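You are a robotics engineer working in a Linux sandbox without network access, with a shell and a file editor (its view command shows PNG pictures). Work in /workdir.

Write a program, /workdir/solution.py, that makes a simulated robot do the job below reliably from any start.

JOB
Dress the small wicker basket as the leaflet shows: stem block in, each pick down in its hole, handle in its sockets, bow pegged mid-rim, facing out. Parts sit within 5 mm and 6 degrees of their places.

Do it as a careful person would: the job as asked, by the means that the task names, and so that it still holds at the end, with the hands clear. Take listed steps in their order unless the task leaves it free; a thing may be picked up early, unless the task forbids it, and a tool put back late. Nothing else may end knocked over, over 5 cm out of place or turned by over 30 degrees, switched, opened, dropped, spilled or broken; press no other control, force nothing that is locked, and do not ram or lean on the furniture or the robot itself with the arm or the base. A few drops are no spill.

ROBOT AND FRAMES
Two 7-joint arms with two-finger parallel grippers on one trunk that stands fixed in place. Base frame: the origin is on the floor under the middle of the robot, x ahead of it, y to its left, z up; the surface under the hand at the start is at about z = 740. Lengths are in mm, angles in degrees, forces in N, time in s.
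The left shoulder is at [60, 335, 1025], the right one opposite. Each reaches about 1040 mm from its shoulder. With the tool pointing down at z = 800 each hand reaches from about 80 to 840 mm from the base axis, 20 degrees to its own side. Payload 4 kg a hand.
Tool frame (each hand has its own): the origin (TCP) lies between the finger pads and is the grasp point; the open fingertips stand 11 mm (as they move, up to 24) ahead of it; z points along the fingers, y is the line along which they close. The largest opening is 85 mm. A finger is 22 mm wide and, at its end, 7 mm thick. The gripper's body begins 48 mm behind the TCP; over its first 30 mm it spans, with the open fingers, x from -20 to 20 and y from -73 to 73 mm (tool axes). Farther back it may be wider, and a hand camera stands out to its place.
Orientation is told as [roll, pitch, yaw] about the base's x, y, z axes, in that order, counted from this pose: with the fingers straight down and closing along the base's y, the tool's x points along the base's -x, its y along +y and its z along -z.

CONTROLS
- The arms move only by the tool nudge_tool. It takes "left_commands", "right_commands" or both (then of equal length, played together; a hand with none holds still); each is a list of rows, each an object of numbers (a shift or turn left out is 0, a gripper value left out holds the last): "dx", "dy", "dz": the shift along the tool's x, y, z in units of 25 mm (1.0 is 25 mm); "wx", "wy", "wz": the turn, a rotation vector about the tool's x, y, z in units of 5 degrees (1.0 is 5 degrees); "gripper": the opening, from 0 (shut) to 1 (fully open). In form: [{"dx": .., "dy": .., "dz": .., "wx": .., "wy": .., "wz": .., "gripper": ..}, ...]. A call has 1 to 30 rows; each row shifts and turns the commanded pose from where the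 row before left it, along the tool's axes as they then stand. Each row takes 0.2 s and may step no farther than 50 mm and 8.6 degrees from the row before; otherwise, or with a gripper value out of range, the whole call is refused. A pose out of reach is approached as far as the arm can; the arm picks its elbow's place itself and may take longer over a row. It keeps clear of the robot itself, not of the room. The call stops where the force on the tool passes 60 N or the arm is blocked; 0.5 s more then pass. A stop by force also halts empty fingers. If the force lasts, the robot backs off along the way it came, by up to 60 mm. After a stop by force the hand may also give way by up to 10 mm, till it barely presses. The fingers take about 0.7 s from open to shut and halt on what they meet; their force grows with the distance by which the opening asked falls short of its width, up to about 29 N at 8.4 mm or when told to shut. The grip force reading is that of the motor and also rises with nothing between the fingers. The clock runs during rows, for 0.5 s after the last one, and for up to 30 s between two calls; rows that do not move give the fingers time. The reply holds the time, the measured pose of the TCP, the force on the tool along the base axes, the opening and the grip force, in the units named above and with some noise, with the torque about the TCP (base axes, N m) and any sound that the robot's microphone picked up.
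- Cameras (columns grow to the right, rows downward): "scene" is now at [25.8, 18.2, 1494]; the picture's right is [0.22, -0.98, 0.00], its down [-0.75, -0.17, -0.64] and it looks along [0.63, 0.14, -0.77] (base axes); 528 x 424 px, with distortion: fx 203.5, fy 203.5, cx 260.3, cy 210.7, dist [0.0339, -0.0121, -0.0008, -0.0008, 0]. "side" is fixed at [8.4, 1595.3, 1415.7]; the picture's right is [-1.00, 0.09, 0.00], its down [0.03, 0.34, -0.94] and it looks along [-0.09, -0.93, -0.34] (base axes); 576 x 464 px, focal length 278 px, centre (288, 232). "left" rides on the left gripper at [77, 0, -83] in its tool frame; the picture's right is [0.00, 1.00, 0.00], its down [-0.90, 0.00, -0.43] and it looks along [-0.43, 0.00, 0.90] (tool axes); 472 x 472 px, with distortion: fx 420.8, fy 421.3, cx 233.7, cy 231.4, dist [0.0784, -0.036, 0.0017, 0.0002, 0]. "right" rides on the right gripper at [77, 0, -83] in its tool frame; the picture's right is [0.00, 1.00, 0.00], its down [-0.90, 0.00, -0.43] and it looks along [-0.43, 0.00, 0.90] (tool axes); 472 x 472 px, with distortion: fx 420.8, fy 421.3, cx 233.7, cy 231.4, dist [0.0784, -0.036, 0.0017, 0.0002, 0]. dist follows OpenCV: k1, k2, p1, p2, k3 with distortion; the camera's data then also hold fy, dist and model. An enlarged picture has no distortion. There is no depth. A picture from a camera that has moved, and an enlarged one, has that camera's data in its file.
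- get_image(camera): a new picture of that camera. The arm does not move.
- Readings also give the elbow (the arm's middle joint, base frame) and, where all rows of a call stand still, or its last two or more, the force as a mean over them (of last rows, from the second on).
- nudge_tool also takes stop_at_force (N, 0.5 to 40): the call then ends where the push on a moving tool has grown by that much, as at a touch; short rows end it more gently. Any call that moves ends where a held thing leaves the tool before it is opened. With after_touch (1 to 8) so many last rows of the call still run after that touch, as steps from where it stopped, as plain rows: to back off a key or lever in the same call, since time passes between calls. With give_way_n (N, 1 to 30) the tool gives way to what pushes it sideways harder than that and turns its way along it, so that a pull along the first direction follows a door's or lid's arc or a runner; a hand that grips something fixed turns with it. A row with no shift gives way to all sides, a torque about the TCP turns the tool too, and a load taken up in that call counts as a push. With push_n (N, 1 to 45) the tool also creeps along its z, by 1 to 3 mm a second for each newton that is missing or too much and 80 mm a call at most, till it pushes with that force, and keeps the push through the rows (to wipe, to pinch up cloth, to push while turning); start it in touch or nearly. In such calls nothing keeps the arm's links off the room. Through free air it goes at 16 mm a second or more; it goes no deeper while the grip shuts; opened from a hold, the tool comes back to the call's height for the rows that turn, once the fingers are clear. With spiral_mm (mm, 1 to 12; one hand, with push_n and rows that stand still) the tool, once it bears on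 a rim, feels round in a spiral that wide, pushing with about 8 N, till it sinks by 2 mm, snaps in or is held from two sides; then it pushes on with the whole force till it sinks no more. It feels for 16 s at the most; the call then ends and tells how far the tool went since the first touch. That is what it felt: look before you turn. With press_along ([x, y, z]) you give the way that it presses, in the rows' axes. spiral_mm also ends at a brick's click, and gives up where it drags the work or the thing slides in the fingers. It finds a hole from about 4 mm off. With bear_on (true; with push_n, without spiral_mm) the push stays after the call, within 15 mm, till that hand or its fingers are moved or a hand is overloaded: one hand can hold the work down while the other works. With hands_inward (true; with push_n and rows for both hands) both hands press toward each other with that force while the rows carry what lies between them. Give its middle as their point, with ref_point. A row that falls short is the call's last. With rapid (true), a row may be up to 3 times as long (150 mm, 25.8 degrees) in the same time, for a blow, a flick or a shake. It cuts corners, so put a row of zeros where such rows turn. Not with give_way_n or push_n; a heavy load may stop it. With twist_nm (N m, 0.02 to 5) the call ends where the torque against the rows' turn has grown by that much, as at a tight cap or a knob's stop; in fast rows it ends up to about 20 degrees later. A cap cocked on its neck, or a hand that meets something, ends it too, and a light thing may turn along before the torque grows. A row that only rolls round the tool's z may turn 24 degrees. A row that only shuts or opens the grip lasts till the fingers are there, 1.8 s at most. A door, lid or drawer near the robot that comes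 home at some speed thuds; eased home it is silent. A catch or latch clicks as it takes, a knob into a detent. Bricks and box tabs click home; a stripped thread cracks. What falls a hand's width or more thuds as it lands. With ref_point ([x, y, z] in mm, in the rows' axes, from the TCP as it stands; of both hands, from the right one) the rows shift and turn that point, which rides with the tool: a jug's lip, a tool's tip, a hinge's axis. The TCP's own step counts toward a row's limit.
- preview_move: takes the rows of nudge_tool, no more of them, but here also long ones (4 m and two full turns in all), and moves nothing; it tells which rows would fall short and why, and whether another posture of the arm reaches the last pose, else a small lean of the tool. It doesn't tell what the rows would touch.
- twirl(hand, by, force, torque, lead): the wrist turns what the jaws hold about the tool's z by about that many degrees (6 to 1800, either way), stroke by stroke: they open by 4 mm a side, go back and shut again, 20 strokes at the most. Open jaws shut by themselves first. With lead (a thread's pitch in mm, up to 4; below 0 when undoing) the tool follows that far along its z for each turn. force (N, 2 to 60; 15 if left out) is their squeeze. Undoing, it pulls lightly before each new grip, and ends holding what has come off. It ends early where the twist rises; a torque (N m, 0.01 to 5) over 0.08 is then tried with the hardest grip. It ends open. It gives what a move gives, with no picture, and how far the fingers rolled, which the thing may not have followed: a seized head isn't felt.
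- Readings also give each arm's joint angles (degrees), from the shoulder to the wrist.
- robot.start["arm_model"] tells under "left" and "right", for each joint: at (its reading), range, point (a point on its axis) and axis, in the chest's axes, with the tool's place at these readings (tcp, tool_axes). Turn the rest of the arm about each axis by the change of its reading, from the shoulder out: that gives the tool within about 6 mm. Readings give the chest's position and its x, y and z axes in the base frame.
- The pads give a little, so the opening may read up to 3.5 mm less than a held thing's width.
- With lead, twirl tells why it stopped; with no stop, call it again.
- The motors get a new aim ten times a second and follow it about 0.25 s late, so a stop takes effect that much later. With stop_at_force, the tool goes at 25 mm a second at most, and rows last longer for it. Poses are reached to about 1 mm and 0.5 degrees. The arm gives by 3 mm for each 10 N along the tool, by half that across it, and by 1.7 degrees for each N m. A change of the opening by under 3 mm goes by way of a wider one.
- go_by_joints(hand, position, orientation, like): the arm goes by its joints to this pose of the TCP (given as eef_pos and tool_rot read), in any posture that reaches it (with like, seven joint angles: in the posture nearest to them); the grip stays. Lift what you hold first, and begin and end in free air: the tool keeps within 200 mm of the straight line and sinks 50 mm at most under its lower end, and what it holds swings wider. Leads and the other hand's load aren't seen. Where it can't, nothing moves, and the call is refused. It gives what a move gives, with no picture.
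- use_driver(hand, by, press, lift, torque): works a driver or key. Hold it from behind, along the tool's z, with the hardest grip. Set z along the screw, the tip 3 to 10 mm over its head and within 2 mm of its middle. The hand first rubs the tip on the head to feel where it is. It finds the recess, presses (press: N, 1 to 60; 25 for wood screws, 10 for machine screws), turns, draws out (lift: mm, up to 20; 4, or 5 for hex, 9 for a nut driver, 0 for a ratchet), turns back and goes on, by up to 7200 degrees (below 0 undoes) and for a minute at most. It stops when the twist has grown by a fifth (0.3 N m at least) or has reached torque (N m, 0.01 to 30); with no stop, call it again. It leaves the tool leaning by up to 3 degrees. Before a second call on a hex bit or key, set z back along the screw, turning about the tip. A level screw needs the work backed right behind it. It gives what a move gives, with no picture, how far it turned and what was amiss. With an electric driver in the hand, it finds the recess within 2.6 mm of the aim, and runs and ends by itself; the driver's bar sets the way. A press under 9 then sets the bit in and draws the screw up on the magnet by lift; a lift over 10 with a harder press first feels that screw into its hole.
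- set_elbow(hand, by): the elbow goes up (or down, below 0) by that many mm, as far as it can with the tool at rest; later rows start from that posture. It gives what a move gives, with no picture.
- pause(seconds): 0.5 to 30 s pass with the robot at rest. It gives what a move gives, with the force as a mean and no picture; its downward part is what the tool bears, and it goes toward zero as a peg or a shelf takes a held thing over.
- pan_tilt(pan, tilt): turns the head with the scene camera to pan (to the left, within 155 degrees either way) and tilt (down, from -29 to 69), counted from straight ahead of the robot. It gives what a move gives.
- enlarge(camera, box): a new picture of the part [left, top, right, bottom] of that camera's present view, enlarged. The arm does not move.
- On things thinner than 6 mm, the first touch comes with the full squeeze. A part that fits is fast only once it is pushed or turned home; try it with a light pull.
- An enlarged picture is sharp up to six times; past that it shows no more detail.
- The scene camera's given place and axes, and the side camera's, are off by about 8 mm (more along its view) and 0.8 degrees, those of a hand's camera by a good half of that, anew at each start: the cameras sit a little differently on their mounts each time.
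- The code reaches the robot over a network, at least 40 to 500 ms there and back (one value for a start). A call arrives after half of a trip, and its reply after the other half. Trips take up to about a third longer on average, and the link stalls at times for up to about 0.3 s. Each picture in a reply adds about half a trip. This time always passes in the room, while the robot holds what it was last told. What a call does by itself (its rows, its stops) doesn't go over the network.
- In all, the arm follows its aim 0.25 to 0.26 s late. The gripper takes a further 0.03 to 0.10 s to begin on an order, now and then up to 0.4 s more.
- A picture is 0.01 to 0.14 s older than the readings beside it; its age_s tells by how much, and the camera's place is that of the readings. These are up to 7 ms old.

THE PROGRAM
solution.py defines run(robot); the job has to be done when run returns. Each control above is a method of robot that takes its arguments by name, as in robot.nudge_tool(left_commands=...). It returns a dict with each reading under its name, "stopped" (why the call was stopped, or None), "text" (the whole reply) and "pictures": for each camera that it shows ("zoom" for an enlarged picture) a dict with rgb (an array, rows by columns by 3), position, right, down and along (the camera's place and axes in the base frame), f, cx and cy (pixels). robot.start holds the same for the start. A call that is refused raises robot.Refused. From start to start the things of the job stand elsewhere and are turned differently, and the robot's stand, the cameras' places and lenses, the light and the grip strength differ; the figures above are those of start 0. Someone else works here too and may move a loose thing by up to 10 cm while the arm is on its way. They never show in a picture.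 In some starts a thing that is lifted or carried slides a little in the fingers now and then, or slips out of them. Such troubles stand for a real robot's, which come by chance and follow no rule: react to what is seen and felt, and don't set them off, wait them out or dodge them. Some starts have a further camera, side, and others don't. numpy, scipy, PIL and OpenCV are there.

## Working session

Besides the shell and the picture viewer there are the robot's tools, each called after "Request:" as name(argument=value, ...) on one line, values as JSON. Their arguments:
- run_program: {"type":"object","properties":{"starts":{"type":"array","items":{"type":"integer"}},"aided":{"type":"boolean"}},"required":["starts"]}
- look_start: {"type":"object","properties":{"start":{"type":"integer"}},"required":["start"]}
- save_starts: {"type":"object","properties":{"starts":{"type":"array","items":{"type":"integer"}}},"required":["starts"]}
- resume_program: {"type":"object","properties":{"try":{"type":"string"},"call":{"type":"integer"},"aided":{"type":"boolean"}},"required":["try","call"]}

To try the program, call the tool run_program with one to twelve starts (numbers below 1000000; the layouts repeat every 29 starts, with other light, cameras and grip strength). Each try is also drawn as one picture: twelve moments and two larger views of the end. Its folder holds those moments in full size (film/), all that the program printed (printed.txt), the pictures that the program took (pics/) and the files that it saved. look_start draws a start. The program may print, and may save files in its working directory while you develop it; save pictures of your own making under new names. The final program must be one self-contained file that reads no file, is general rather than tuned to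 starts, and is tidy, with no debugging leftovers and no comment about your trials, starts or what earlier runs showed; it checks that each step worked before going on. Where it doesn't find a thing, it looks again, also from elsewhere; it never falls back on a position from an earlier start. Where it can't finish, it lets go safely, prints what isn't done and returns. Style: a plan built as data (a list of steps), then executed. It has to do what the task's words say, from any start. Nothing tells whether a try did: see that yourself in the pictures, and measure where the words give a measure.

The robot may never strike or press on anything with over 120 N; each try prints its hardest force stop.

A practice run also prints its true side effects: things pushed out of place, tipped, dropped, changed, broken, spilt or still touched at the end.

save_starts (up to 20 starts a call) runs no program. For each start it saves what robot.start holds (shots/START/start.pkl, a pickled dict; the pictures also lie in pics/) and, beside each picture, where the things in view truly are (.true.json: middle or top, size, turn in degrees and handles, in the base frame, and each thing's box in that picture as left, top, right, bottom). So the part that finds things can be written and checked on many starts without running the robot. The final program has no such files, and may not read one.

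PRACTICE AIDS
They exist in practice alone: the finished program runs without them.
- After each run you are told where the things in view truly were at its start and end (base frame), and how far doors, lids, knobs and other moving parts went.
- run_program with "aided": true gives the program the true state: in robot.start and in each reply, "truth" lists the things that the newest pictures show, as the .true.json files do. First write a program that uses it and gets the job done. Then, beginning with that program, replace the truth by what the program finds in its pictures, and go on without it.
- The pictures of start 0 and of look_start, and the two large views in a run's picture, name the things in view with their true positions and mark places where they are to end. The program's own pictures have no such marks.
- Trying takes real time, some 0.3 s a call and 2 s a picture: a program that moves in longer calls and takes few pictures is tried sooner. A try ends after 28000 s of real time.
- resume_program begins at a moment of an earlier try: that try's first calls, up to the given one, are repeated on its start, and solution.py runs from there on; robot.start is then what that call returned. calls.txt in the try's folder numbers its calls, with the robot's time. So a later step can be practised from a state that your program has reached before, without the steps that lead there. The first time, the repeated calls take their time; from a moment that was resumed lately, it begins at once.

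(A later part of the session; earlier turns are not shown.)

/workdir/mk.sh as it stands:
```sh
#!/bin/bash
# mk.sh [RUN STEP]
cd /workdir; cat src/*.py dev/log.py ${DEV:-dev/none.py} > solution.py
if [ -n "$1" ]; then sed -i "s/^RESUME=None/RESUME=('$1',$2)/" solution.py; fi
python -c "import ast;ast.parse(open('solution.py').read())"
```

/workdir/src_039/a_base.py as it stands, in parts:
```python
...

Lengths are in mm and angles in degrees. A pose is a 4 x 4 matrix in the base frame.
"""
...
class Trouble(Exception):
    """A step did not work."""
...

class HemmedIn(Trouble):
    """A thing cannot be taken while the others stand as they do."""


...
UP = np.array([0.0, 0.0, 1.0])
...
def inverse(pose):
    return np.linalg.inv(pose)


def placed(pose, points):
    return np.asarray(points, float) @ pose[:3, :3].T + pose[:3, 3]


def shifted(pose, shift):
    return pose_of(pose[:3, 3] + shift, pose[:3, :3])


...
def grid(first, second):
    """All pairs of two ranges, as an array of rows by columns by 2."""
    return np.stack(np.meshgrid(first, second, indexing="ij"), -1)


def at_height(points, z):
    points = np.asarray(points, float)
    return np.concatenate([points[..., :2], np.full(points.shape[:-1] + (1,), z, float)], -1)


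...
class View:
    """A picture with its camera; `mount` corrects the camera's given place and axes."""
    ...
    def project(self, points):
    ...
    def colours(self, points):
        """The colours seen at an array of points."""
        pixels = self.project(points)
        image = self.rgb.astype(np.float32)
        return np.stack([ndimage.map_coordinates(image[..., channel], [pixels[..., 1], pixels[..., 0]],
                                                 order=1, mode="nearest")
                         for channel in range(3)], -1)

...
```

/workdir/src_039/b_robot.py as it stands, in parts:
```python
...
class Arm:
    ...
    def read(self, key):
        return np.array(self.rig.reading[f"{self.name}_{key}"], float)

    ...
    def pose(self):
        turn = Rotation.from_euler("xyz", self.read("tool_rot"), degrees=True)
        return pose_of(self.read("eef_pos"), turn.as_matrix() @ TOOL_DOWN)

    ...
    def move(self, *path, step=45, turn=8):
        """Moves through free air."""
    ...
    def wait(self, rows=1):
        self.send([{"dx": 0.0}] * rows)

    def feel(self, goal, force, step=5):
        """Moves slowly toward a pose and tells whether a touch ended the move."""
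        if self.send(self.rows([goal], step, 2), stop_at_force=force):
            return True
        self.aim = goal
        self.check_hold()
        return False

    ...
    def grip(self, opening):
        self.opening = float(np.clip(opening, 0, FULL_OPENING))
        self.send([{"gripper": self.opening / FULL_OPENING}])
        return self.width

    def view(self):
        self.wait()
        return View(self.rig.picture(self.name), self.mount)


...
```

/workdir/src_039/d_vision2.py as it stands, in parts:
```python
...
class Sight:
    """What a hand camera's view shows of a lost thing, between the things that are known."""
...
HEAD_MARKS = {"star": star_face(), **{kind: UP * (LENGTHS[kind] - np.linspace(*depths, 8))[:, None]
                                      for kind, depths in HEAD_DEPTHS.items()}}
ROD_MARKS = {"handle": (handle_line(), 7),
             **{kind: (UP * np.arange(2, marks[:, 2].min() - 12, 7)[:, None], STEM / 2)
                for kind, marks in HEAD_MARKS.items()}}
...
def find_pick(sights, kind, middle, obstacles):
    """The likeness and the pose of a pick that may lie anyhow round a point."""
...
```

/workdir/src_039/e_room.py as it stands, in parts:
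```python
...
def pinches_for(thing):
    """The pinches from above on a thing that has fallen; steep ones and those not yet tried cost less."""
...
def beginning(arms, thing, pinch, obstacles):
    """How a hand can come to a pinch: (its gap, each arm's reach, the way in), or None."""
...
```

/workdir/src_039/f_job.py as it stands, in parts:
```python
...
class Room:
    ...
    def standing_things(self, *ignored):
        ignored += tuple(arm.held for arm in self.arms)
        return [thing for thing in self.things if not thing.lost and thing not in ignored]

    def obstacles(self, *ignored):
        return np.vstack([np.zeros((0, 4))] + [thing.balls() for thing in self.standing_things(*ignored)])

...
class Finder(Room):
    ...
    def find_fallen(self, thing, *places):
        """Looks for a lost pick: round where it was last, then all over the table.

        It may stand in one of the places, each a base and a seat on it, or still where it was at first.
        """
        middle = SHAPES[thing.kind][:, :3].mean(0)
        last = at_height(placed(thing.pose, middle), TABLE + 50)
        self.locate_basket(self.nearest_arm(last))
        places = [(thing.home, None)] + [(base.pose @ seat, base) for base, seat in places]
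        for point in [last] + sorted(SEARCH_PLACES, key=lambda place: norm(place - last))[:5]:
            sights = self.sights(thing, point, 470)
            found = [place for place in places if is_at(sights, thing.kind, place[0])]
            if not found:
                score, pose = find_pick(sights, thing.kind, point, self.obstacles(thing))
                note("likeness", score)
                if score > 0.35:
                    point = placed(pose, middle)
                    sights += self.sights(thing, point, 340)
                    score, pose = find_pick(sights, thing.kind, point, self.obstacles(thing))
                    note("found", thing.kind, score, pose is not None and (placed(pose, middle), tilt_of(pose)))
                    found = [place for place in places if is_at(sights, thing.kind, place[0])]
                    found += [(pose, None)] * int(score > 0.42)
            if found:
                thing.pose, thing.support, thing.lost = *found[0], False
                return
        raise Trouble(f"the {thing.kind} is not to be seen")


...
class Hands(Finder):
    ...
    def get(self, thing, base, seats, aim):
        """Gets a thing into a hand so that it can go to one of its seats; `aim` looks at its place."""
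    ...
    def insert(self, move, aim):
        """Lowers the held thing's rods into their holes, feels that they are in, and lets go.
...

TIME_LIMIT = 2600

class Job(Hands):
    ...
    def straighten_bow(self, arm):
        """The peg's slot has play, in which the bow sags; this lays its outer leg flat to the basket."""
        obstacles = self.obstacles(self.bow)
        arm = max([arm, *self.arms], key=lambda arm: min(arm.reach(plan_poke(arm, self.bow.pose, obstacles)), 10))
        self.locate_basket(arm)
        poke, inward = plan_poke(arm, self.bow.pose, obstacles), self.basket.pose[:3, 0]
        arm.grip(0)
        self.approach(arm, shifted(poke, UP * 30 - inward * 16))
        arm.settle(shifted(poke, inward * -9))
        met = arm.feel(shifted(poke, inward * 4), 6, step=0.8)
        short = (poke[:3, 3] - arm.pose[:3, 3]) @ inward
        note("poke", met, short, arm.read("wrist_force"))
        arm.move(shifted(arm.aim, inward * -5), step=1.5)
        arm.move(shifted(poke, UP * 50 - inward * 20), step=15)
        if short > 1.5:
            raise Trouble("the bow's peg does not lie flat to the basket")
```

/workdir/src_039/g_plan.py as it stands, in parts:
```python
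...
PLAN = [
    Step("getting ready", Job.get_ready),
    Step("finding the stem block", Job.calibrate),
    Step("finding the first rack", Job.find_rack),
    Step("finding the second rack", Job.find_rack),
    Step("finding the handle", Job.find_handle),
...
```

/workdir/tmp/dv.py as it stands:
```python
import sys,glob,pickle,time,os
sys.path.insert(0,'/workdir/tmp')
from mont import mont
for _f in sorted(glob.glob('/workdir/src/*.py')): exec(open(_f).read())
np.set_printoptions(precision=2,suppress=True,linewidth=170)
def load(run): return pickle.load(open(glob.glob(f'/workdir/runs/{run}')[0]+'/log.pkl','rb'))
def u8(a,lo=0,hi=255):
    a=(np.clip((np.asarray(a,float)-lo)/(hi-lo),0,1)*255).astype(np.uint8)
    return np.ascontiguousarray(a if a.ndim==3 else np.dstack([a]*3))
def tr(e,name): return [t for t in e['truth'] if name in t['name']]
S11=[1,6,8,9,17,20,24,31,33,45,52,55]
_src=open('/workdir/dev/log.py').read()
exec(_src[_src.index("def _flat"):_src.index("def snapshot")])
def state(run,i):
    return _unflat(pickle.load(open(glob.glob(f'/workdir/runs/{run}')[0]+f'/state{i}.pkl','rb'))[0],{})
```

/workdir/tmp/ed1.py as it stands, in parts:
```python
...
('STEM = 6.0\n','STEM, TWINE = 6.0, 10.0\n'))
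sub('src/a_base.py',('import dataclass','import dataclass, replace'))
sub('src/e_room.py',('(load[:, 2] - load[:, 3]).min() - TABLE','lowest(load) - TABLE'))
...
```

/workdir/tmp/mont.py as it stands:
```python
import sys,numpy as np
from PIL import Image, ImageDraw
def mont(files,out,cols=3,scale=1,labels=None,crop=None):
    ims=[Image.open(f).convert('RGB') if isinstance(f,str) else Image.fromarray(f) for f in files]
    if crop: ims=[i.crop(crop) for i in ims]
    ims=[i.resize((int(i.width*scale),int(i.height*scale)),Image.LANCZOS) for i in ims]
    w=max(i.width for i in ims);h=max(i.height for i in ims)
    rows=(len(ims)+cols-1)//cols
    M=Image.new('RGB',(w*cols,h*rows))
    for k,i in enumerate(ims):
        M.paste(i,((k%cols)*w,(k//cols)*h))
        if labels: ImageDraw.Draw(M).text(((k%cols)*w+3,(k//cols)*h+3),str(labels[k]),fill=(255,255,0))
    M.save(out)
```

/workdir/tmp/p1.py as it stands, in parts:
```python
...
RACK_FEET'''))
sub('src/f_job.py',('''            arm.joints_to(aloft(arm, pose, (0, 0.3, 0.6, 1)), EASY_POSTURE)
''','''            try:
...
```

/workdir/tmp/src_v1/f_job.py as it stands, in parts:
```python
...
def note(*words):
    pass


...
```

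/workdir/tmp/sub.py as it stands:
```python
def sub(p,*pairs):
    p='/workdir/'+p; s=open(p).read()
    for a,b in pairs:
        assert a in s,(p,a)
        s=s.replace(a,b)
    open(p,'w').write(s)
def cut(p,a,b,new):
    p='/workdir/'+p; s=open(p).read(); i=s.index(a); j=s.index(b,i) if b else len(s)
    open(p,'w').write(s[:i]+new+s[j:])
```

View /workdir/tmp/a.png

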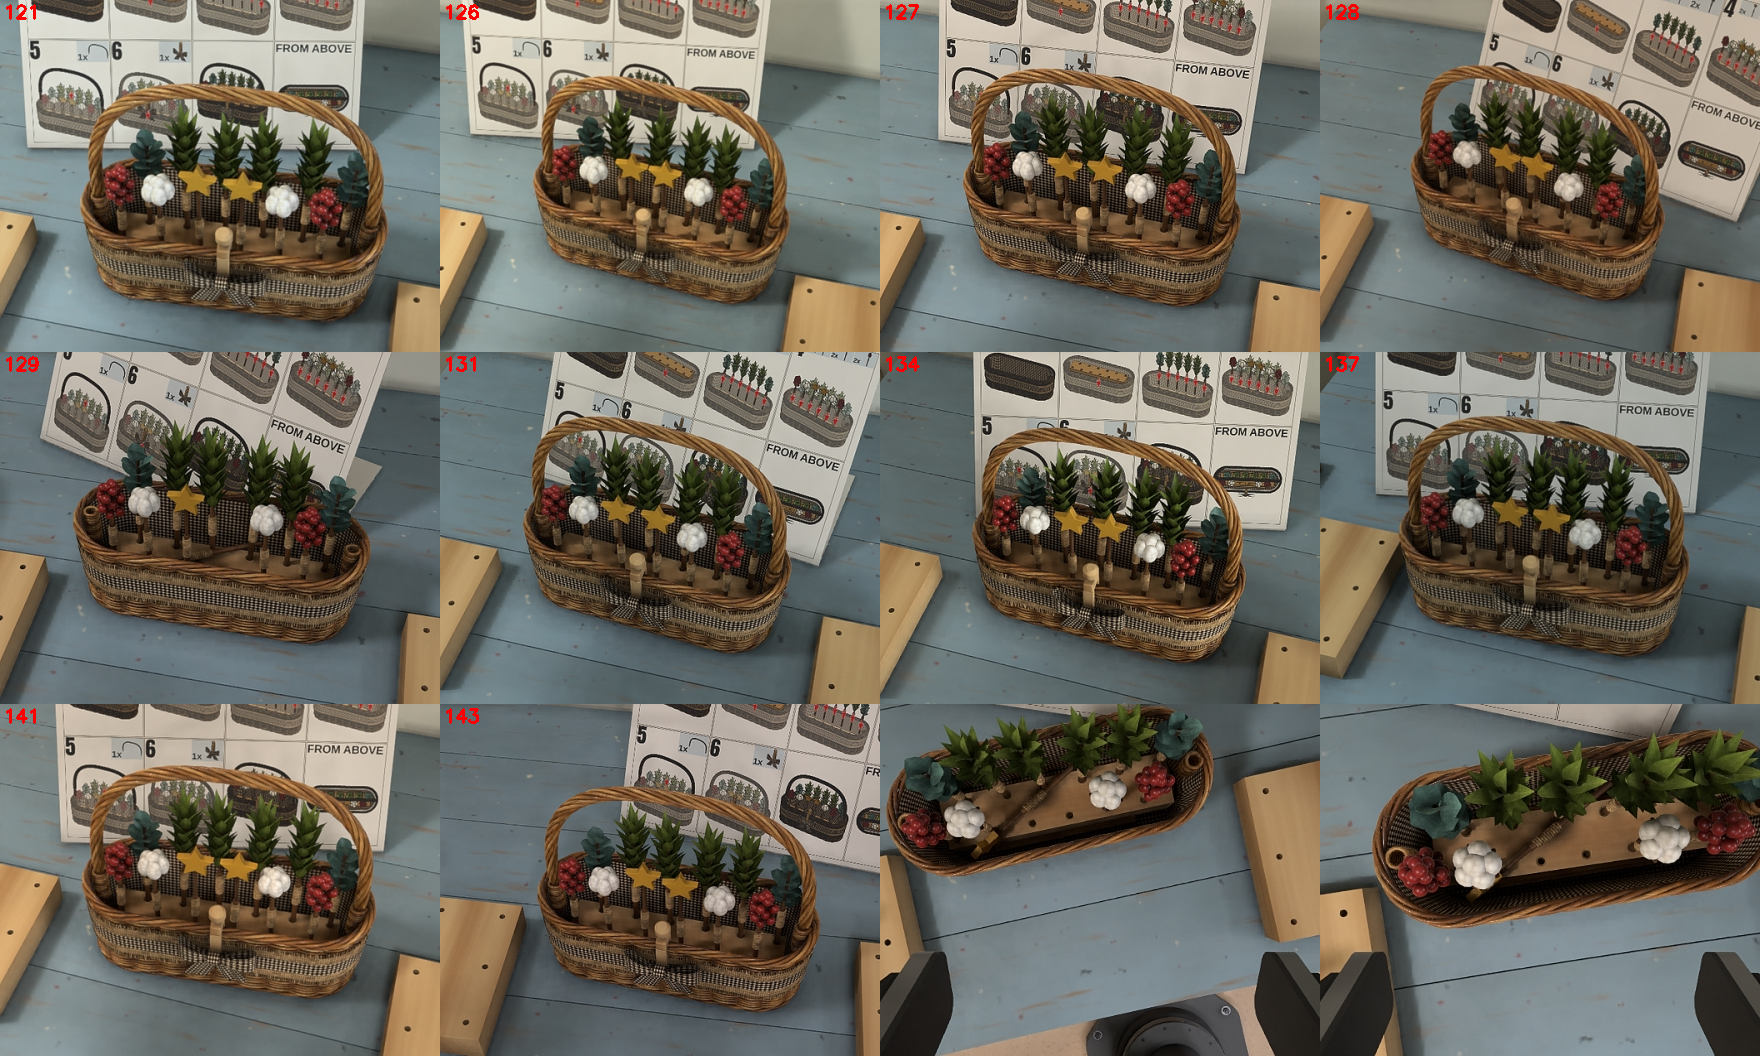

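```bash
cd /workdir && cat > tmp/c1.py <<'EOF'
exec(open('/workdir/tmp/dv.py').read())
L=load('039_start129'); j=state('039_start129',19)
pick=j.picks[9]
def S(a,b): return [Sight(View(e['pic'],e['mount'][e['cam']][0]),'star',j.standing_things(pick)) for e in L[a:b] if e['cam']!='scene']
obs=j.obstacles(pick); ims=[]
for a in (63,99,135):
    for sl in ((a,a+5),(a,a+10)):
        s=S(*sl); sc,p=find_pick(s,'star',np.array([640,140,790.]),obs); print(sl,round(sc,2),placed(p,[UP*0,UP*83,UP*166]).round().tolist(),p[2,0].round(2))
    if a==99: best=p; SS=s
for s in SS[:8]:
    im=s.view.rgb.copy(); im=(255*(im/255.)**0.6).astype(np.uint8)
    for q in s.view.project(placed(best,np.vstack([ROD_MARKS['star'][0][::3],HEAD_MARKS['star']]))): cv2.circle(im,tuple(map(int,q)),1,(0,255,255),-1)
    c=s.view.project(placed(best,UP*90)).astype(int).clip(110,360); ims.append(cv2.resize(im[c[1]-110:c[1]+110,c[0]-110:c[0]+110],(400,400)))
pick.pose=best; pick.lost=False; pick.foiled=()
for slack in (0,3,6):
    P=[p for p in pinches_for(pick) if beginning(j.arms,pick,p,obs-[0,0,0,slack])]; print(slack,len(P),sorted({int(p.point[2]) for p in P}))
for s in (121,137,143,126):
    L2=load(f'039_start{s}'); e=[e for e in L2 if e['tag'].startswith('looking the picks')][-1]; v=View(e['pic'],e['mount'][e['cam']][0])
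    B=[p for k,p,l in e['things'] if k=='basket'][0]
    g=placed(B,at_height(grid(np.linspace(50,-70,400),np.linspace(70,-50,400)),167)); im=u8(v.colours(g))
    for y in (205,245): cv2.line(im,(0,y),(400,y),(255,0,0),1)
    ims.append(im)
cv2.imwrite('/workdir/tmp/a.png',np.vstack([np.hstack(ims[i:i+4]) for i in (0,4,8)])[...,::-1])
EOF
python tmp/c1.py
```

```text
(63, 68) 0.44 [[627.0, 79.0, 887.0], [627.0, 147.0, 839.0], [626.0, 214.0, 790.0]] 0.31
(63, 73) 0.25 [[658.0, 145.0, 943.0], [640.0, 175.0, 868.0], [622.0, 205.0, 793.0]] 0.0
(99, 104) 0.39 [[628.0, 80.0, 885.0], [627.0, 147.0, 836.0], [626.0, 215.0, 788.0]] 0.31
(99, 109) 0.23 [[708.0, 77.0, 799.0], [662.0, 146.0, 804.0], [616.0, 215.0, 808.0]] 0.15
(135, 140) 0.39 [[628.0, 79.0, 884.0], [627.0, 147.0, 836.0], [626.0, 215.0, 788.0]] 0.3
(135, 145) 0.24 [[658.0, 147.0, 939.0], [640.0, 177.0, 863.0], [622.0, 206.0, 788.0]] 0.03
0 0 []
3 0 []
6 0 []
```

View /workdir/tmp/a.png

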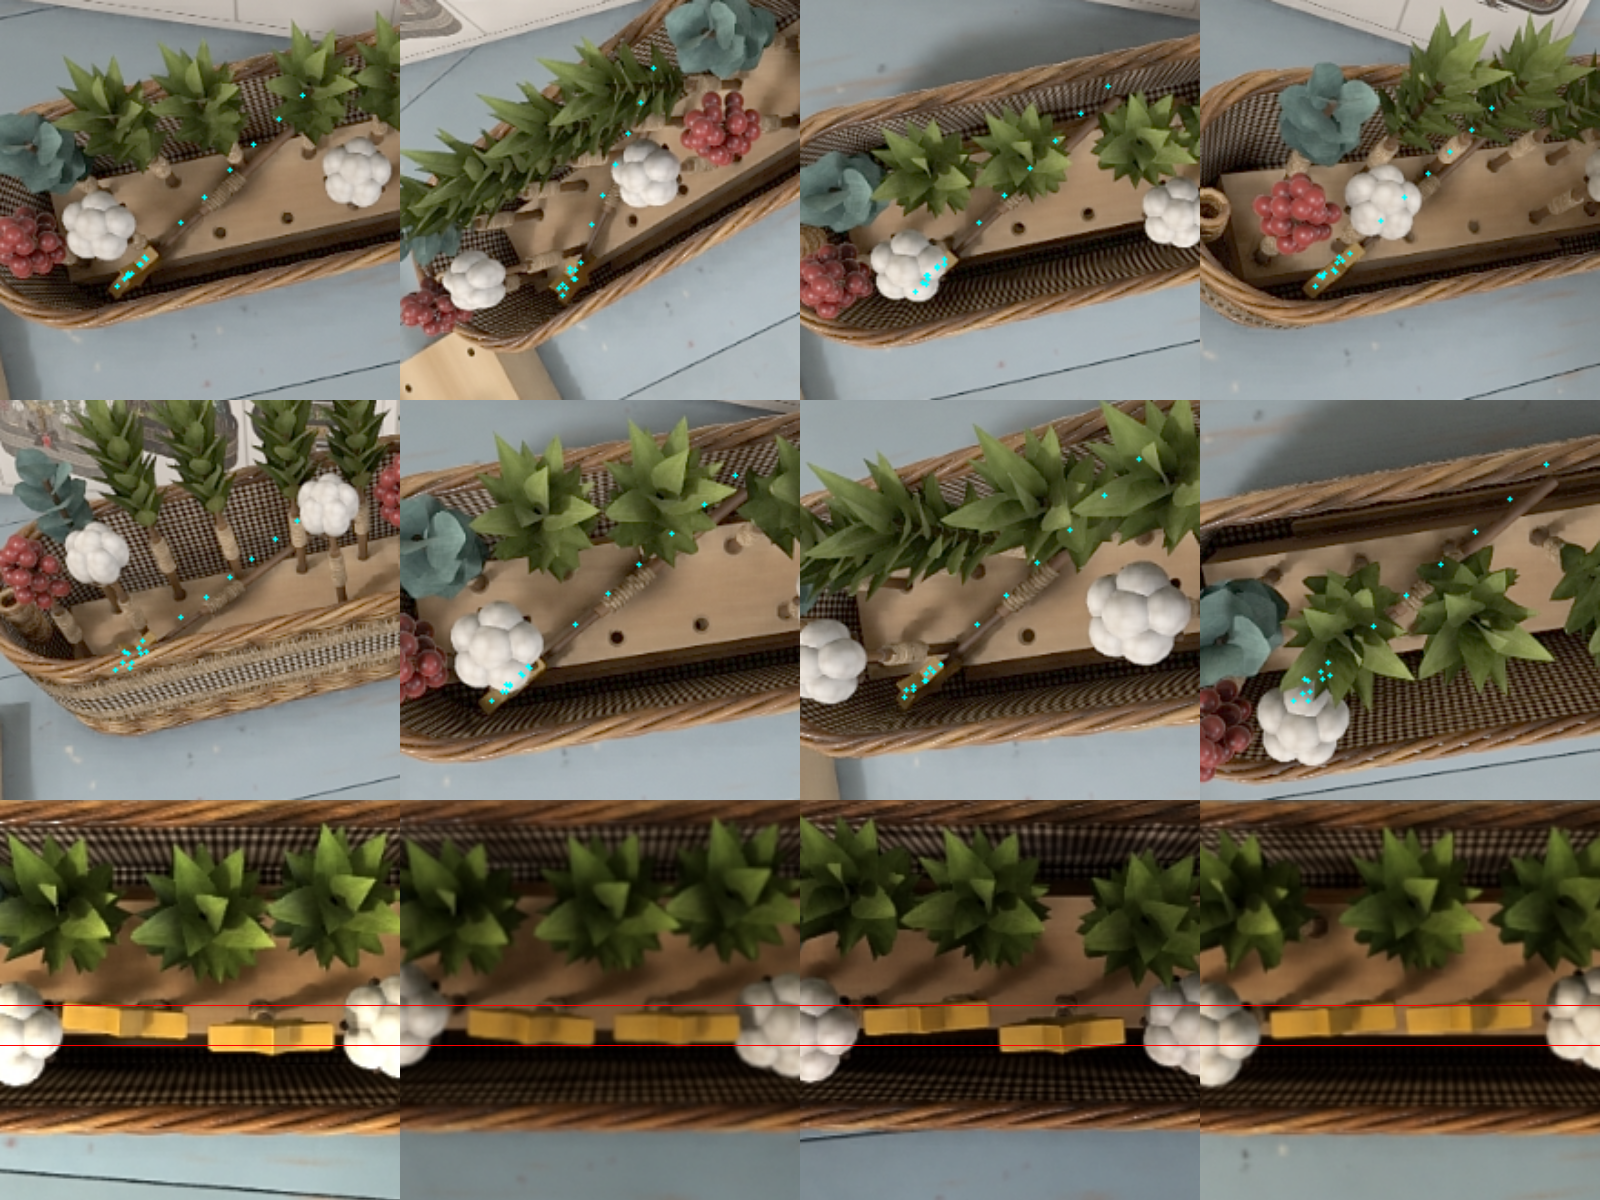

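```bash
cd /workdir && sed -i 's/HemmedIn/Deferred/g' src/*.py dev/e2[12].py && python - <<'EOF'
import sys; sys.path.insert(0,'/workdir/tmp')
from sub import *
sub('src/a_base.py',('''"""A thing cannot be taken while the others stand as they do."""''','''"""It is of no use to try a step again while the things stand as they do."""'''))
sub('src/f_job.py',('''                thing.pose, thing.support, thing.lost = *found[0], False
                return
        raise Trouble(f"the {thing.kind} is not to be seen")''','''                thing.pose, thing.support, thing.lost = *found[0], False
                return
        raise Deferred(f"the {thing.kind} is not to be seen")'''),('TIME_LIMIT = 2600','TIME_LIMIT = 4000'))
EOF
cat fin.py; python fin.py; wc solution.py; awk 'length>119{print FILENAME": "FNR": "length}' solution.py; grep -n "note\|#" solution.py | grep -v "^[0-9]*:# -----" | cut -c1-150; sed -n 1,168p src/d_vision.py
```

```text
import ast,glob,re,sys
src=''.join(open(f).read() for f in sorted(glob.glob('/workdir/src/*.py')))
lines=src.split('\n'); drop=set()
tree=ast.parse(src)
for node in ast.walk(tree):
    if isinstance(node,ast.Expr) and isinstance(node.value,ast.Call) and getattr(node.value.func,'id','')=='note':
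        drop|=set(range(node.lineno-1,node.end_lineno))
    if isinstance(node,ast.FunctionDef) and node.name=='note':
        drop|=set(range(node.lineno-1,node.end_lineno+2))
out='\n'.join(l for i,l in enumerate(lines) if i not in drop)
ast.parse(out); assert not re.search(r'\bnote\(',out)
open(sys.argv[1] if len(sys.argv)>1 else '/workdir/solution.py','w').write(out)
print(len(out.split('\n')),'lines; longest',max(map(len,out.split('\n'))))
2236 lines; longest 119
  2235  12492 103625 solution.py
412:# A thing's frame has its origin at the middle of its foot; x points from front to back.
413:# The bow's origin is the top of its peg's slot.
431:# The leaflet: the block's back row and its front row, each from left to right.
809:# Warmth and greenness, the latter counted from the picture's median.
885:# The points of a thing at which its head shows, and those along its rod, with the rod's radius.
1139:# The height and width that are pinched, how far ahead of the TCP, and the hand's headings.
1506:# The swing and tilt of the hand, the camera's distance, and the place looked at beside the block's middle.
1675:        """Shifts the block's noted pose so that this hole is where the hand's camera sees it."""
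1714:# What goes into holes: the rods' tips, their radius, the length that shows, and the holes' depth.


# ---------------------------------------------------------------- finding things

WORK_AREA = ((220, 880), (-520, 720))
HEAD_TONES = {"berry": (1.25, -0.44), "cotton": (0.3, 0.02), "star": (1.35, 0.29),
              "eucalyptus": (0.0, 0.2), "willow": (0.92, 0.53), None: (0.82, 0.08)}
OUTLINES = {"basket": oval(61.5, RIM_TOP - 6), "block": rectangle(BLOCK), "rack": rectangle(RACK),
            "holder": rectangle(HOLDER), "stand": rectangle(STAND)}


def box_marks(size):
    """Marks of a wooden box: (heights at which wood is looked for, points, weight)."""
    heights = (3, size[2])
    return [(heights, filled(size), 1), (heights, rectangle(size, 10)[0], -1)]


def ring(radius, angles):
    return np.array([level(angle) * radius for angle in angles])


MARKS = {
    "block": box_marks(BLOCK),
    "rack": box_marks(RACK),
    "holder": box_marks(HOLDER),
    "basket": [((104,), oval(RIM_RADIUS, 0)[0], 0.7), ((104, 30), oval(RIM_RADIUS - 22, 0)[0], 0.3),
               ((104, 5), oval(RIM_RADIUS + 18, 0)[0], -1)],
    "stand": [((STAND[2],), filled(STAND), 0.5), ((3, STAND[2]), rectangle(STAND, 10)[0], -0.5),
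              ((135,), ring(4, range(0, 360, 60)), 0.5), ((135,), ring(20, range(-80, 81, 20)), -0.5)],
}


def best_places(layers, cells, yaws, count, allowed):
    """The best (x, y, yaw) for layers of (map over the cells, points, weight)."""
    pitch = cells[1, 0, 0] - cells[0, 0, 0]
    scores = np.zeros((len(yaws),) + cells.shape[:2], np.float32)
    for score, yaw in zip(scores, yaws):
        for image, points, weight in layers:
            offsets = np.rint((points @ spin(UP * yaw).T)[:, :2] / pitch).astype(int)
            half = np.abs(offsets).max(0)
            kernel = np.zeros(2 * half + 1, np.float32)
            np.add.at(kernel, tuple((offsets + half).T), weight / len(points))
            score += cv2.filter2D(image.astype(np.float32), -1, kernel, borderType=cv2.BORDER_REPLICATE)
    best, places = np.where(allowed, scores.max(0), -9), []
    for _ in range(count):
        index = np.unravel_index(best.argmax(), best.shape)
        places.append((*cells[index], yaws[scores[:, index[0], index[1]].argmax()]))
        best[norm(cells - cells[index]) < 90] = -9
    return places


def candidates(views, kind, count, area=WORK_AREA, taken=()):
    """Rough poses of a thing on the table, away from the places that are taken, the best first."""
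    cells = grid(np.arange(*area[0], 4.0), np.arange(*area[1], 4.0))
    yaws = np.arange(-36, 37, 6.0) if kind == "stand" else np.arange(-90, 90, 3.0)
    allowed = np.all([norm(cells - place[:2]) > 55 for place in taken], 0)

    def wood_at(z):
        points = at_height(cells, TABLE + z)
        seen = np.array([view.shows(points) for view in views])
        return ((seen * [view.wood(points) for view in views]).sum(0) + 0.005) / (seen.sum(0) + 0.01)

    layers = [(np.min([wood_at(z) for z in heights], 0), points, weight)
              for heights, points, weight in MARKS[kind]]
    return [standing(x, y, TABLE, yaw) for x, y, yaw in best_places(layers, cells, yaws, count, allowed)]


def fit_level(pose, misfit, scale):
    """The upright pose near the given one with the least misfit, and what misfit remains."""
    def posed(values):
        return standing(values[0], values[1], pose[2, 3], values[2])

    start = np.array([pose[0, 3], pose[1, 3], yaw_of(pose)])
    fit = least_squares(lambda values: np.r_[misfit(posed(values)).ravel(), (values - start) * 0.01],
                        start, loss="cauchy", f_scale=scale)
    return posed(fit.x), misfit(posed(fit.x))


def fit_outline(view, pose, outline):
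    """Fits an outline to the edge of the wood; gives the pose and the share of it that fits."""
    points, normals = outline
    for reach in (14, 5, 3):
        offsets = np.arange(-reach - 3, reach + 3.1, 0.5)
        lines = placed(pose, points[:, None] + normals[:, None] * offsets[:, None])
        colours = view.colours(lines)
        warmth = (colours[..., 0] - colours[..., 2] * np.exp(view.cast + 0.15)).clip(0)
        warmth /= np.percentile(warmth, 85) + 1
        fall = -ndimage.gaussian_filter1d(warmth, 2, axis=1, order=1)[:, 6:-6]
        peak = fall.argmax(1)
        near = np.abs(np.arange(fall.shape[1]) - peak[:, None]) <= 3
        weights = near * fall.clip(1e-6) ** 2
        edges = points + normals * ((weights @ offsets[6:-6]) / weights.sum(1))[:, None]
        found = (fall.max(1) > 0.04) & view.shows(lines[:, 0]) & view.shows(lines[:, -1])
        if found.sum() < 10:
            return pose, 0.0
        edges = placed(pose, edges[found])
        pose, misfit = fit_level(pose, lambda trial: np.sum(
            (placed(inverse(trial), edges) - points[found]) * normals[found], 1), reach / 4)
    return pose, float(np.sum(np.abs(misfit) < 1.5) / len(points))


def dark_spot(view, point, radius):
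    """The middle of the round dark spot on wood that lies near this point, or None."""
    span = np.arange(-radius - 4, radius + 4.1, 0.25)
    offsets = at_height(grid(span, span), 0)
    distance = norm(offsets)
    if not view.shows(point + offsets[[0, 0, -1, -1], [0, -1, 0, -1]]).all():
        return None
    for _ in range(4):
        red = view.colours(point + offsets)[..., 0] + 1
        around = red[(distance > radius + 2) & (distance < radius + 3.2)]
        light, floor = np.median(around), np.percentile(red[distance < radius + 1], 8)
        dark = np.clip(((light - red) / max(light - floor, 1) - 0.35) / 0.3, 0, 1) * (distance < radius + 2)
        if floor > 0.7 * light or dark.sum() < 10:
            return None
        point = point + np.tensordot(dark, offsets, 2) / dark.sum()
    size = np.sqrt(dark.sum() / np.pi) * 0.25
    clean = np.percentile(around, 8) > (light + floor) / 2
    return point if clean and 0.7 < size / radius < 1.35 else None


def block_holes(view, pose, reach, swing, among=range(12)):
    """The block's holes that are seen near a rough pose of it, by their numbers."""
    span = np.arange(-130 - reach, 130 + reach, 1.0)
    cells = grid(span + pose[0, 3], span + pose[1, 3])
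    light = np.log(view.colours(at_height(cells, pose[2, 3] + BLOCK[2]))[..., 0] + 10)
    around = np.min([np.roll(light, np.rint(shift[:2]).astype(int), (0, 1))
                     for shift in ring(7, range(0, 360, 45))], 0)
    spots = cv2.GaussianBlur(np.clip(around - light, 0, 0.6), (0, 0), 1.5)
    yaws = yaw_of(pose) + np.arange(-swing, swing + 0.1, 1.0)
    allowed = norm(cells - pose[:2, 3]) <= reach
    x, y, yaw = best_places([(spots, BLOCK_HOLES[list(among)], 1)], cells, yaws, 1, allowed)[0]
    pose = standing(x, y, pose[2, 3], yaw)
    holes = {index: dark_spot(view, placed(pose, BLOCK_HOLES[index]), 3.3) for index in among}
    return {index: hole for index, hole in holes.items() if hole is not None}


def fit_block(pose, holes, slack=2):
    """The block's pose from its holes, and how many of them agree with it."""
    if len(holes) < 2:
        return pose, 0
    model, seen = BLOCK_HOLES[list(holes)], np.array(list(holes.values()))
    pose = shifted(pose, at_height(np.median(seen - placed(pose, model), 0), 0))
    pose, misfit = fit_level(pose, lambda trial: (placed(trial, model) - seen)[:, :2], 1.5)
    return pose, int(np.sum(norm(misfit) < slack))


def fit_held_block(view, pose):
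    """The pose of the block in the fingers, which may have tipped about its pinch; None if unseen."""
    found = []
    for tip in (0, -4, 4, -8, 8, -12, 12):
        tipped = pose @ turned(UP * BLOCK[2], [tip, 0, 0])
        holes = block_holes(view.within(tipped), np.eye(4), 15, 2)
        found.append((fit_block(np.eye(4), holes, 1.5)[1], tipped, holes))
        if found[-1][0] >= max(6, len(holes)):
            break
    count, tipped, holes = max(found, key=lambda option: option[0])
    if count < 4:
        return None
    pixels, leeway = view.project(placed(tipped, list(holes.values()))), np.array([1, 10, 5, 8, 1, 1])

    def posed(values):
        return tipped @ pose_of(values[:3]) @ turned(UP * BLOCK[2], values[3:])

    fit = least_squares(lambda values: np.r_[
        (view.project(placed(posed(values), BLOCK_HOLES[list(holes)])) - pixels).ravel(), values / leeway],
        np.zeros(6), loss="soft_l1")
    return posed(fit.x)
```

```bash
cd /workdir && cat > tmp/unused.py <<'EOF'
import ast,re,collections
src=open('/workdir/solution.py').read(); tree=ast.parse(src)
for f in ast.walk(tree):
    if isinstance(f,ast.FunctionDef):
        st={n.id for n in ast.walk(f) if isinstance(n,ast.Name) and isinstance(n.ctx,ast.Store)}|{a.arg for a in f.args.args}
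        ld={n.id for n in ast.walk(f) if isinstance(n,ast.Name) and isinstance(n.ctx,ast.Load)}
        if st-ld-{'_','self'}: print('local',f.name,st-ld-{'_','self'})
words=collections.Counter(re.findall(r'\w+',src))
for n in ast.walk(tree):
    names=[n.name] if isinstance(n,(ast.FunctionDef,ast.ClassDef)) else [n.id] if isinstance(n,ast.Name) and n.id.isupper() else [a.name for a in n.names] if isinstance(n,(ast.Import,ast.ImportFrom)) else [n.attr] if isinstance(n,ast.Attribute) and isinstance(n.ctx,ast.Store) else []
    for x in names:
        if words[x]==1: print('once',x)
EOF
python tmp/unused.py; grep -n "ROD_MARKS\[\|HEAD_MARKS\b\|in LENGTHS" src/d_vision2.py | cut -c1-140
```

```text
local best_places {'score'}
local straighten_bow {'met'}
once numpy
once run
17:        if kind in LENGTHS:
83:HEAD_MARKS = {"star": star_face(), **{kind: UP * (LENGTHS[kind] - np.linspace(*depths, 8))[:, None]
87:                for kind, marks in HEAD_MARKS.items()}}
96:    line, radius = ROD_MARKS[kind]
98:    if kind in HEAD_MARKS:
99:        scores += [sight.heads(at_poses(poses, HEAD_MARKS[kind])).mean(1) for sight in sights]
105:    if kind not in HEAD_MARKS:
109:        pixels, _, seen = sight.locate(placed(pose, HEAD_MARKS[kind]))
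170:        poses[:, :3, 3] = place - all_directions() @ HEAD_MARKS[kind].mean(0)
```

```bash
cd /workdir && python - <<'EOF'
import glob,re
for f in sorted(glob.glob('/workdir/runs/0[123]*/out.txt')):
    T=open(f).read().split('\n'); k=0; last=None; g=None
    for l in T:
        w=l.split()
        if len(w)>2 and w[1]=='take': k+=1; last=w
        if len(w)>2 and w[1]=='gripped': g=w
        if len(w)>2 and w[1]=='SLIP' and last and g: print(f.split('/')[3],'take#',k,last[2],last[3],'tilt',last[7],'w',g[3],'dt',int(w[0])-int(g[0]),' '.join(w[2:6]),l[l.index('['):][:60])
EOF
grep -h "held block" runs/0[23]*/out.txt | sed 's/ *[0-9]* held block //; s/  */ /g' | awk '{s=$0; gsub(/[][]/," ",s); n=split(s,a," "); m=0; for(i=1;i<=n;i++){v=a[i]<0?-a[i]:a[i]; if(v>m)m=v}; if(m>2.5)print $0}' | head -30; grep -h "held block" runs/0[23]*/out.txt | wc -l
```

```text
028_start35 take# 9 cotton left tilt 10.00 w 25.70 dt 39 stopped in row 1 [524.1 163.5 922.2] [527.6 174.6 773.7]
032_start19 take# 8 cotton left tilt 10.00 w 14.80 dt 26 stopped in row 8 [420.3 191.7 917.7] [419.2 197.3 770.2]
032_start19 take# 12 star left tilt 10.00 w 37.80 dt 5 stopped in row 12 [ 528.6  140.9 1034.4] [530.5 140.4 868. ]
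033_start30 take# 5 willow right tilt 60.00 w 10.10 dt 28 None 0.20 [525.2 73.9 [525.2  73.9 817.9] [437.8 113.  791.8]
036_start30 take# 23 berry right tilt 70.00 w 9.90 dt 47 stopped in row 1 [632.7 264.8 866.6] [653.7 265.8 765.9]
036_start30 take# 24 berry left tilt 10.00 w 24.70 dt 175 stopped (left hand): the [647.  282.6 959. ] [656.4 267.4 822.7]
037_start36 take# 22 berry left tilt 70.00 w 3.00 dt 58 stopped in row 9 [566.5  40.6 876.5] [592.1  43.  775.2]
038_start46 take# 1 block left tilt 10.00 w 56.10 dt 2 stopped in row 6 [547.2 134.9 864.9] [546.8 132.7 809.2]
038_start46 take# 18 cotton left tilt 80.00 w 3.50 dt 12 stopped in row 7 [592.9 112.4 793. ] [617.7 103.6 767.7]
038_start46 take# 26 star left tilt 80.00 w 3.60 dt 10 stopped in row 9 [550.4  39.2 784.4] [652.6   1.8 762.1]
039_start127 take# 14 star left tilt 10.00 w 37.80 dt 2 stopped in row 7 [495.5 428.7 980.2] [495.6 460.3 817.2]
039_start129 take# 12 star left tilt 10.00 w 38.00 dt 34 stopped in row 13 [ 563.    99.6 1025.3] [579.7  75.4 864.3]
039_start134 take# 1 block left tilt 0.00 w 55.90 dt 4 stopped in row 8 [553.9 157.1 924.6] [553.6 157.8 867.6]
039_start137 take# 1 block left tilt 0.00 w 56.20 dt 2 stopped in row 6 [515.6 213.6 855.6] [515.8 213.7 800. ]
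31
```

```bash
cd /workdir && python - <<'EOF'
import glob,re,collections,numpy as np
D=collections.defaultdict(list); H=collections.defaultdict(list)
for f in sorted(glob.glob('/workdir/runs/028*/out.txt')+glob.glob('/workdir/runs/03[29]*/out.txt')):
    T=open(f).read().split('\n'); last=None
    for l in T:
        w=l.replace('[',' ').replace(']',' ').split()
        if len(w)>2 and w[1]=='take': last=w; first=True; fh=True
        if len(w)>4 and w[1]=='in' and last and first:
            first=False; drop=float(last[11]); z=float(w[4])
            D[last[2]].append((round(z,1),int(drop)))
        if len(w)>4 and w[1]=='hold' and last and fh:
            fh=False; H[last[2]].append(tuple(round(float(x)) for x in w[2:5]))
for k,v in D.items():
    z=np.array([a-b for a,b in v if a<28]); print(k,len(v),'median',np.median(z),'odd',[x for x in v if x[0]<28 and abs(x[0]-x[1]-np.median(z))>2.5],'miss',[x[0] for x in v if x[0]>=28]); print('    holds',H[k])
EOF
grep -h "bow in" runs/028*/out.txt runs/03[29]*/out.txt | awk '{printf "%s/%s:%s ",$4,$5,$NF}'; echo; for r in 039_start137 039_start127 039_start134 032_start19; do grep -m1 -B4 SLIP runs/$r/out.txt | cut -c1-120; done; python - <<'EOF'
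import re
for r,t in (('039_start137',276),('039_start127',690),('039_start134',154)):
    L=[l for l in open(f'/workdir/runs/{r}/calls.txt')]
    print(r,L[0][:200]); break
EOF
```

```text
willow 81 median 0.9 odd [(22.9, 0)] miss [31.4, 30.3, 31.4, 36.1, 31.3, 35.7, 31.0, 39.6, 34.1, 33.9, 32.7, 30.7, 30.8, 33.9, 31.5]
    holds [(-2, 2, 1), (-1, -6, -8), (-23, -30, 10), (-15, -25, 6), (5, 2, -1), (2, 2, 1), (-4, -5, 1), (2, 2, 2), (-19, -6, -3), (-15, 2, 2), (10, 1, 2), (-4, -15, 3), (3, 1, 0), (0, 0, 0), (7, 8, 3), (-1, 1, 2)]
eucalyptus 40 median 0.9 odd [] miss [32.5, 35.8, 32.8, 34.5, 32.7]
    holds [(-1, -2, -1), (-6, 2, 0), (1, -2, 1), (3, 0, 1), (-2, 0, 0)]
cotton 38 median 0.9 odd [] miss [30.8, 34.1, 31.1, 32.8, 31.6, 31.8]
    holds [(-1, 0, 2), (-1, -2, 2), (0, 0, 2), (-1, 0, 2), (0, 0, 2)]
berry 38 median 1.2 odd [] miss [31.8, 31.7, 31.8, 34.8, 31.7, 33.1]
    holds [(0, 1, 0), (0, 0, 1), (1, 1, 1), (1, -2, 0), (-1, 0, 2), (-1, 0, 0)]
star 38 median -0.20000000000000018 odd [] miss [31.3, 32.8, 33.7]
    holds [(2, 1, 1), (0, 1, 2), (1, -10, 3), (-1, 12, 2)]
handle 18 median -2.1 odd [(-4.9, 0), (-5.7, 0), (5.5, 0)] miss [34.0]
    holds [(-1, 0, 1), (2, 9, 2), (0, 1, 0)]
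0/0:-0.7] 0/0:7.1] -5/0:] 5/0:37.6] 0/12:28.4] 0/-12:28.3] -10/0:39.5] 10/0:43.3] 0/0:-0.5] 0/0:5.7] 0/0:-0.2] 0/0:-0.6] 0/0:-0.7] 0/0:-0.8] 0/0:-0.3] 0/0:-1.2] 0/0:-0.2] 0/0:-0.7] 0/0:-0.7] 0/0:-0.7] 0/0:-0.6] 0/0:-0.6] 0/0:-0.8] 0/0:-0.6] 0/0:-0.5] 
 252 basket [661.2 184.7 740. ] 4.20 0.91
 256 block [515.3 213.2 740. ] 2.44 [12, 12]
 256 take block left az -90.00 tilt 0.00 at 42.00 drop 30 base basket lean 0.00
 274 gripped False 56.20 [ 0.1  0.6 -0.4]
 276 SLIP stopped in row 6 (left hand): the held thing left the tool; the commanded pose is now the measured one 0.00 [5
 677 basket [616.2 149.8 740. ] -2.60 0.82
 677 hole 8 1 [ 0.1 -1.4  0. ]
 677 take star left az 0.00 tilt 10.00 at 151.00 drop 15 base block lean 10.00
 688 gripped False 37.80 [-0.6  0.1  1.1]
 690 SLIP stopped in row 7 (left hand): the held thing left the tool; the commanded pose is now the measured one 0.30 [4
 135 block [442.1 162.9 740. ] 5.12 [12, 12]
 135 take block left az -90.00 tilt 0.00 at 42.00 drop 30 base basket lean 0.00
 150 gripped False 55.90 [ 1.1 -1.9  2. ]
 154 SOUND heard thud
 154 SLIP stopped in row 8 (left hand): the held thing left the tool; the commanded pose is now the measured one 0.10 [5
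 472 gripped False 14.80 [0.7 0.5 0.5]
 482 in [ 1.  -0.2 34.1]
 484 TROUBLE the cotton missed its hole
 498 SOUND heard thud, thud
 498 SLIP stopped in row 8 (left hand): the held thing left the tool; the commanded pose is now the measured one 0.10 [4
039_start137 1 1.4 s nudge_tool
```

```bash
cd /workdir && python - <<'EOF'
import sys; sys.path.insert(0,'/workdir/tmp')
from sub import *
sub('src/f_job.py',('''        met = arm.feel(shifted(poke, inward * 4), 6, step=0.8)
''','''        arm.feel(shifted(poke, inward * 4), 6, step=0.8)
'''),('note("poke", met, short,','note("poke", short,'))
EOF
cat > dev/e23.py <<'EOF'

# handle and bow: dropped back at home once, then dropped onto the seat
PLAN[:]=PLAN[:8]+PLAN[-2:]
SEEN={}
def _drop(self,move,why):
    arm=move.arm; thing,arm.held=arm.held,None; thing.pose,thing.lost=arm.pose@arm.hold,True
    arm.grip(move.pinch.width+10); arm.wait(4); raise Trouble(why)
_take=Hands.take
def _tk(self,move):
    _take(self,move)
    if move.thing.kind!='block' and move.thing.kind not in SEEN:
        SEEN[move.thing.kind]=1
        move.arm.move(shifted(move.thing.pose@inverse(move.arm.hold),UP*(22 if move.thing.kind=='handle' else 35)),step=15); _drop(self,move,'dropped at home')
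Hands.take=_tk
_rel=Hands.release
def _rl(self,move):
    if SEEN.get(move.thing.kind)==1:
        SEEN[move.thing.kind]=2
        move.arm.move(shifted(move.arm.aim,UP*26),step=10); _drop(self,move,'dropped on seat')
    _rel(self,move)
Hands.release=_rl
EOF
DEV=dev/e23.py ./mk.sh
```

```text
(no output)
```

Request:
run_program(starts=[0,8], aided=true)

```text
start 0: the program ran to its end; ended at 404 s after 239 calls; force stops 0; side effects: none; picture: runs/040_start0/film.png
truly, at the start (base frame, mm): small wicker basket middle [623.0, 144.0, 795.0], turned -87.0 degrees; drilled stem block middle [488.0, 193.0, 762.0], turned -90.0 degrees; red berry pick middle [495.0, -141.0, 827.0], turned -90.0 degrees; cotton boll pick middle [420.0, 383.0, 825.0], turned -90.0 degrees; yellow star pick middle [421.0, -64.0, 833.0], turned -90.0 degrees; yellow star pick middle [496.0, 460.0, 833.0], turned -90.0 degrees; cotton boll pick middle [420.0, -141.0, 825.0], turned -90.0 degrees; red berry pick middle [421.0, 459.0, 827.0], turned -90.0 degrees; eucalyptus pick middle [494.0, 383.0, 835.0], turned -90.0 degrees; willow leaf pick middle [569.0, -64.0, 853.0], turned -90.0 degrees; willow leaf pick middle [569.0, 460.0, 853.0], turned -90.0 degrees; willow leaf pick middle [569.0, -140.0, 853.0], turned -90.0 degrees; willow leaf pick middle [569.0, 385.0, 853.0], turned -90.0 degrees; eucalyptus pick middle [494.0, -65.0, 835.0], turned -90.0 degrees; twisted basket handle middle [555.0, 558.0, 849.0], turned 0.0 degrees; pegged gingham bow middle [539.0, -238.0, 826.0], turned -90.0 degrees
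truly, at the end (base frame, mm): small wicker basket middle [624.0, 144.0, 795.0], turned -87.0 degrees; drilled stem block middle [624.0, 144.0, 768.0], turned -87.0 degrees; red berry pick middle [495.0, -141.0, 827.0], turned -90.0 degrees; cotton boll pick middle [420.0, 383.0, 825.0], turned -90.0 degrees; yellow star pick middle [421.0, -64.0, 833.0], turned -90.0 degrees; yellow star pick middle [496.0, 460.0, 833.0], turned -90.0 degrees; cotton boll pick middle [420.0, -141.0, 825.0], turned -90.0 degrees; red berry pick middle [421.0, 459.0, 827.0], turned -90.0 degrees; eucalyptus pick middle [494.0, 383.0, 835.0], turned -90.0 degrees; willow leaf pick middle [569.0, -64.0, 853.0], turned -90.0 degrees; willow leaf pick middle [569.0, 460.0, 853.0], turned -90.0 degrees; willow leaf pick middle [569.0, -140.0, 853.0], turned -90.0 degrees; willow leaf pick middle [569.0, 385.0, 853.0], turned -90.0 degrees; eucalyptus pick middle [494.0, -65.0, 835.0], turned -90.0 degrees; twisted basket handle middle [624.0, 144.0, 911.0], turned -87.0 degrees; pegged gingham bow middle [564.0, 136.0, 824.0], turned -87.0 degrees
handle in its sockets: dropped at home
handle in its sockets: dropped on seat
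bow pegged mid-rim: dropped at home
bow pegged mid-rim: dropped on seat
The basket is dressed.

start 8: the program ran to its end; ended at 450 s after 280 calls; force stops 0; side effects: none; picture: runs/040_start8/film.png
truly, at the start (base frame, mm): small wicker basket middle [733.0, 115.0, 795.0], turned -92.0 degrees; drilled stem block middle [570.0, 62.0, 762.0], turned -86.0 degrees; red berry pick middle [645.0, -191.0, 827.0], turned -90.0 degrees; cotton boll pick middle [570.0, 333.0, 825.0], turned -90.0 degrees; yellow star pick middle [571.0, -114.0, 833.0], turned -90.0 degrees; yellow star pick middle [646.0, 410.0, 833.0], turned -90.0 degrees; cotton boll pick middle [570.0, -191.0, 825.0], turned -90.0 degrees; red berry pick middle [571.0, 409.0, 827.0], turned -90.0 degrees; eucalyptus pick middle [644.0, 333.0, 835.0], turned -90.0 degrees; willow leaf pick middle [719.0, -114.0, 853.0], turned -90.0 degrees; willow leaf pick middle [719.0, 410.0, 853.0], turned -90.0 degrees; willow leaf pick middle [719.0, -190.0, 853.0], turned -90.0 degrees; willow leaf pick middle [719.0, 335.0, 853.0], turned -90.0 degrees; eucalyptus pick middle [644.0, -115.0, 835.0], turned -90.0 degrees; twisted basket handle middle [705.0, 508.0, 849.0], turned 0.0 degrees; pegged gingham bow middle [689.0, -288.0, 826.0], turned -90.0 degrees
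truly, at the end (base frame, mm): small wicker basket middle [736.0, 115.0, 795.0], turned -92.0 degrees; drilled stem block middle [736.0, 115.0, 768.0], turned -92.0 degrees; red berry pick middle [645.0, -191.0, 827.0], turned -90.0 degrees; cotton boll pick middle [570.0, 333.0, 825.0], turned -90.0 degrees; yellow star pick middle [571.0, -114.0, 833.0], turned -90.0 degrees; yellow star pick middle [646.0, 410.0, 833.0], turned -90.0 degrees; cotton boll pick middle [570.0, -191.0, 825.0], turned -90.0 degrees; red berry pick middle [571.0, 409.0, 827.0], turned -90.0 degrees; eucalyptus pick middle [644.0, 333.0, 835.0], turned -90.0 degrees; willow leaf pick middle [719.0, -114.0, 853.0], turned -90.0 degrees; willow leaf pick middle [719.0, 408.0, 853.0], turned -92.0 degrees; willow leaf pick middle [719.0, -190.0, 853.0], turned -90.0 degrees; willow leaf pick middle [719.0, 335.0, 853.0], turned -90.0 degrees; eucalyptus pick middle [644.0, -115.0, 835.0], turned -90.0 degrees; twisted basket handle middle [708.0, 460.0, 867.0], turned 3.0 degrees; pegged gingham bow middle [675.0, 111.0, 824.0], turned -92.0 degrees
handle in its sockets: dropped at home
handle in its sockets: the handle is neither in its holder nor in its sockets
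bow pegged mid-rim: dropped at home
bow pegged mid-rim: dropped on seat
Not done: handle in its sockets
```

```bash
cd /workdir && python - <<'EOF'
import sys; sys.path.insert(0,'/workdir/tmp')
from sub import *
sub('src/a_base.py',('''Lengths are in mm''','''The things are found in the cameras' pictures and set in one by one; each is checked by touch or by sight.
PLAN, at the end of this file, lists the steps.

Lengths are in mm'''))
EOF
python fin.py && python tmp/unused.py && python -c "
import solution; print(len(solution.PLAN))" && grep -n -i "open(\|pickle\|truth\|import os\|start [0-9]" solution.py; cp solution.py final041.py; cp -r src src_041; head -12 solution.py
```

```text
2239 lines; longest 119
local best_places {'score'}
once numpy
once run
48
"""Dress the small wicker basket: stem block, twelve picks, handle and bow.

The things are found in the cameras' pictures and set in one by one; each is checked by touch or by sight.
PLAN, at the end of this file, lists the steps.

Lengths are in mm and angles in degrees. A pose is a 4 x 4 matrix in the base frame.
"""
import copy
import itertools
from contextlib import suppress
from dataclasses import dataclass, replace
from functools import cache, cached_property
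```

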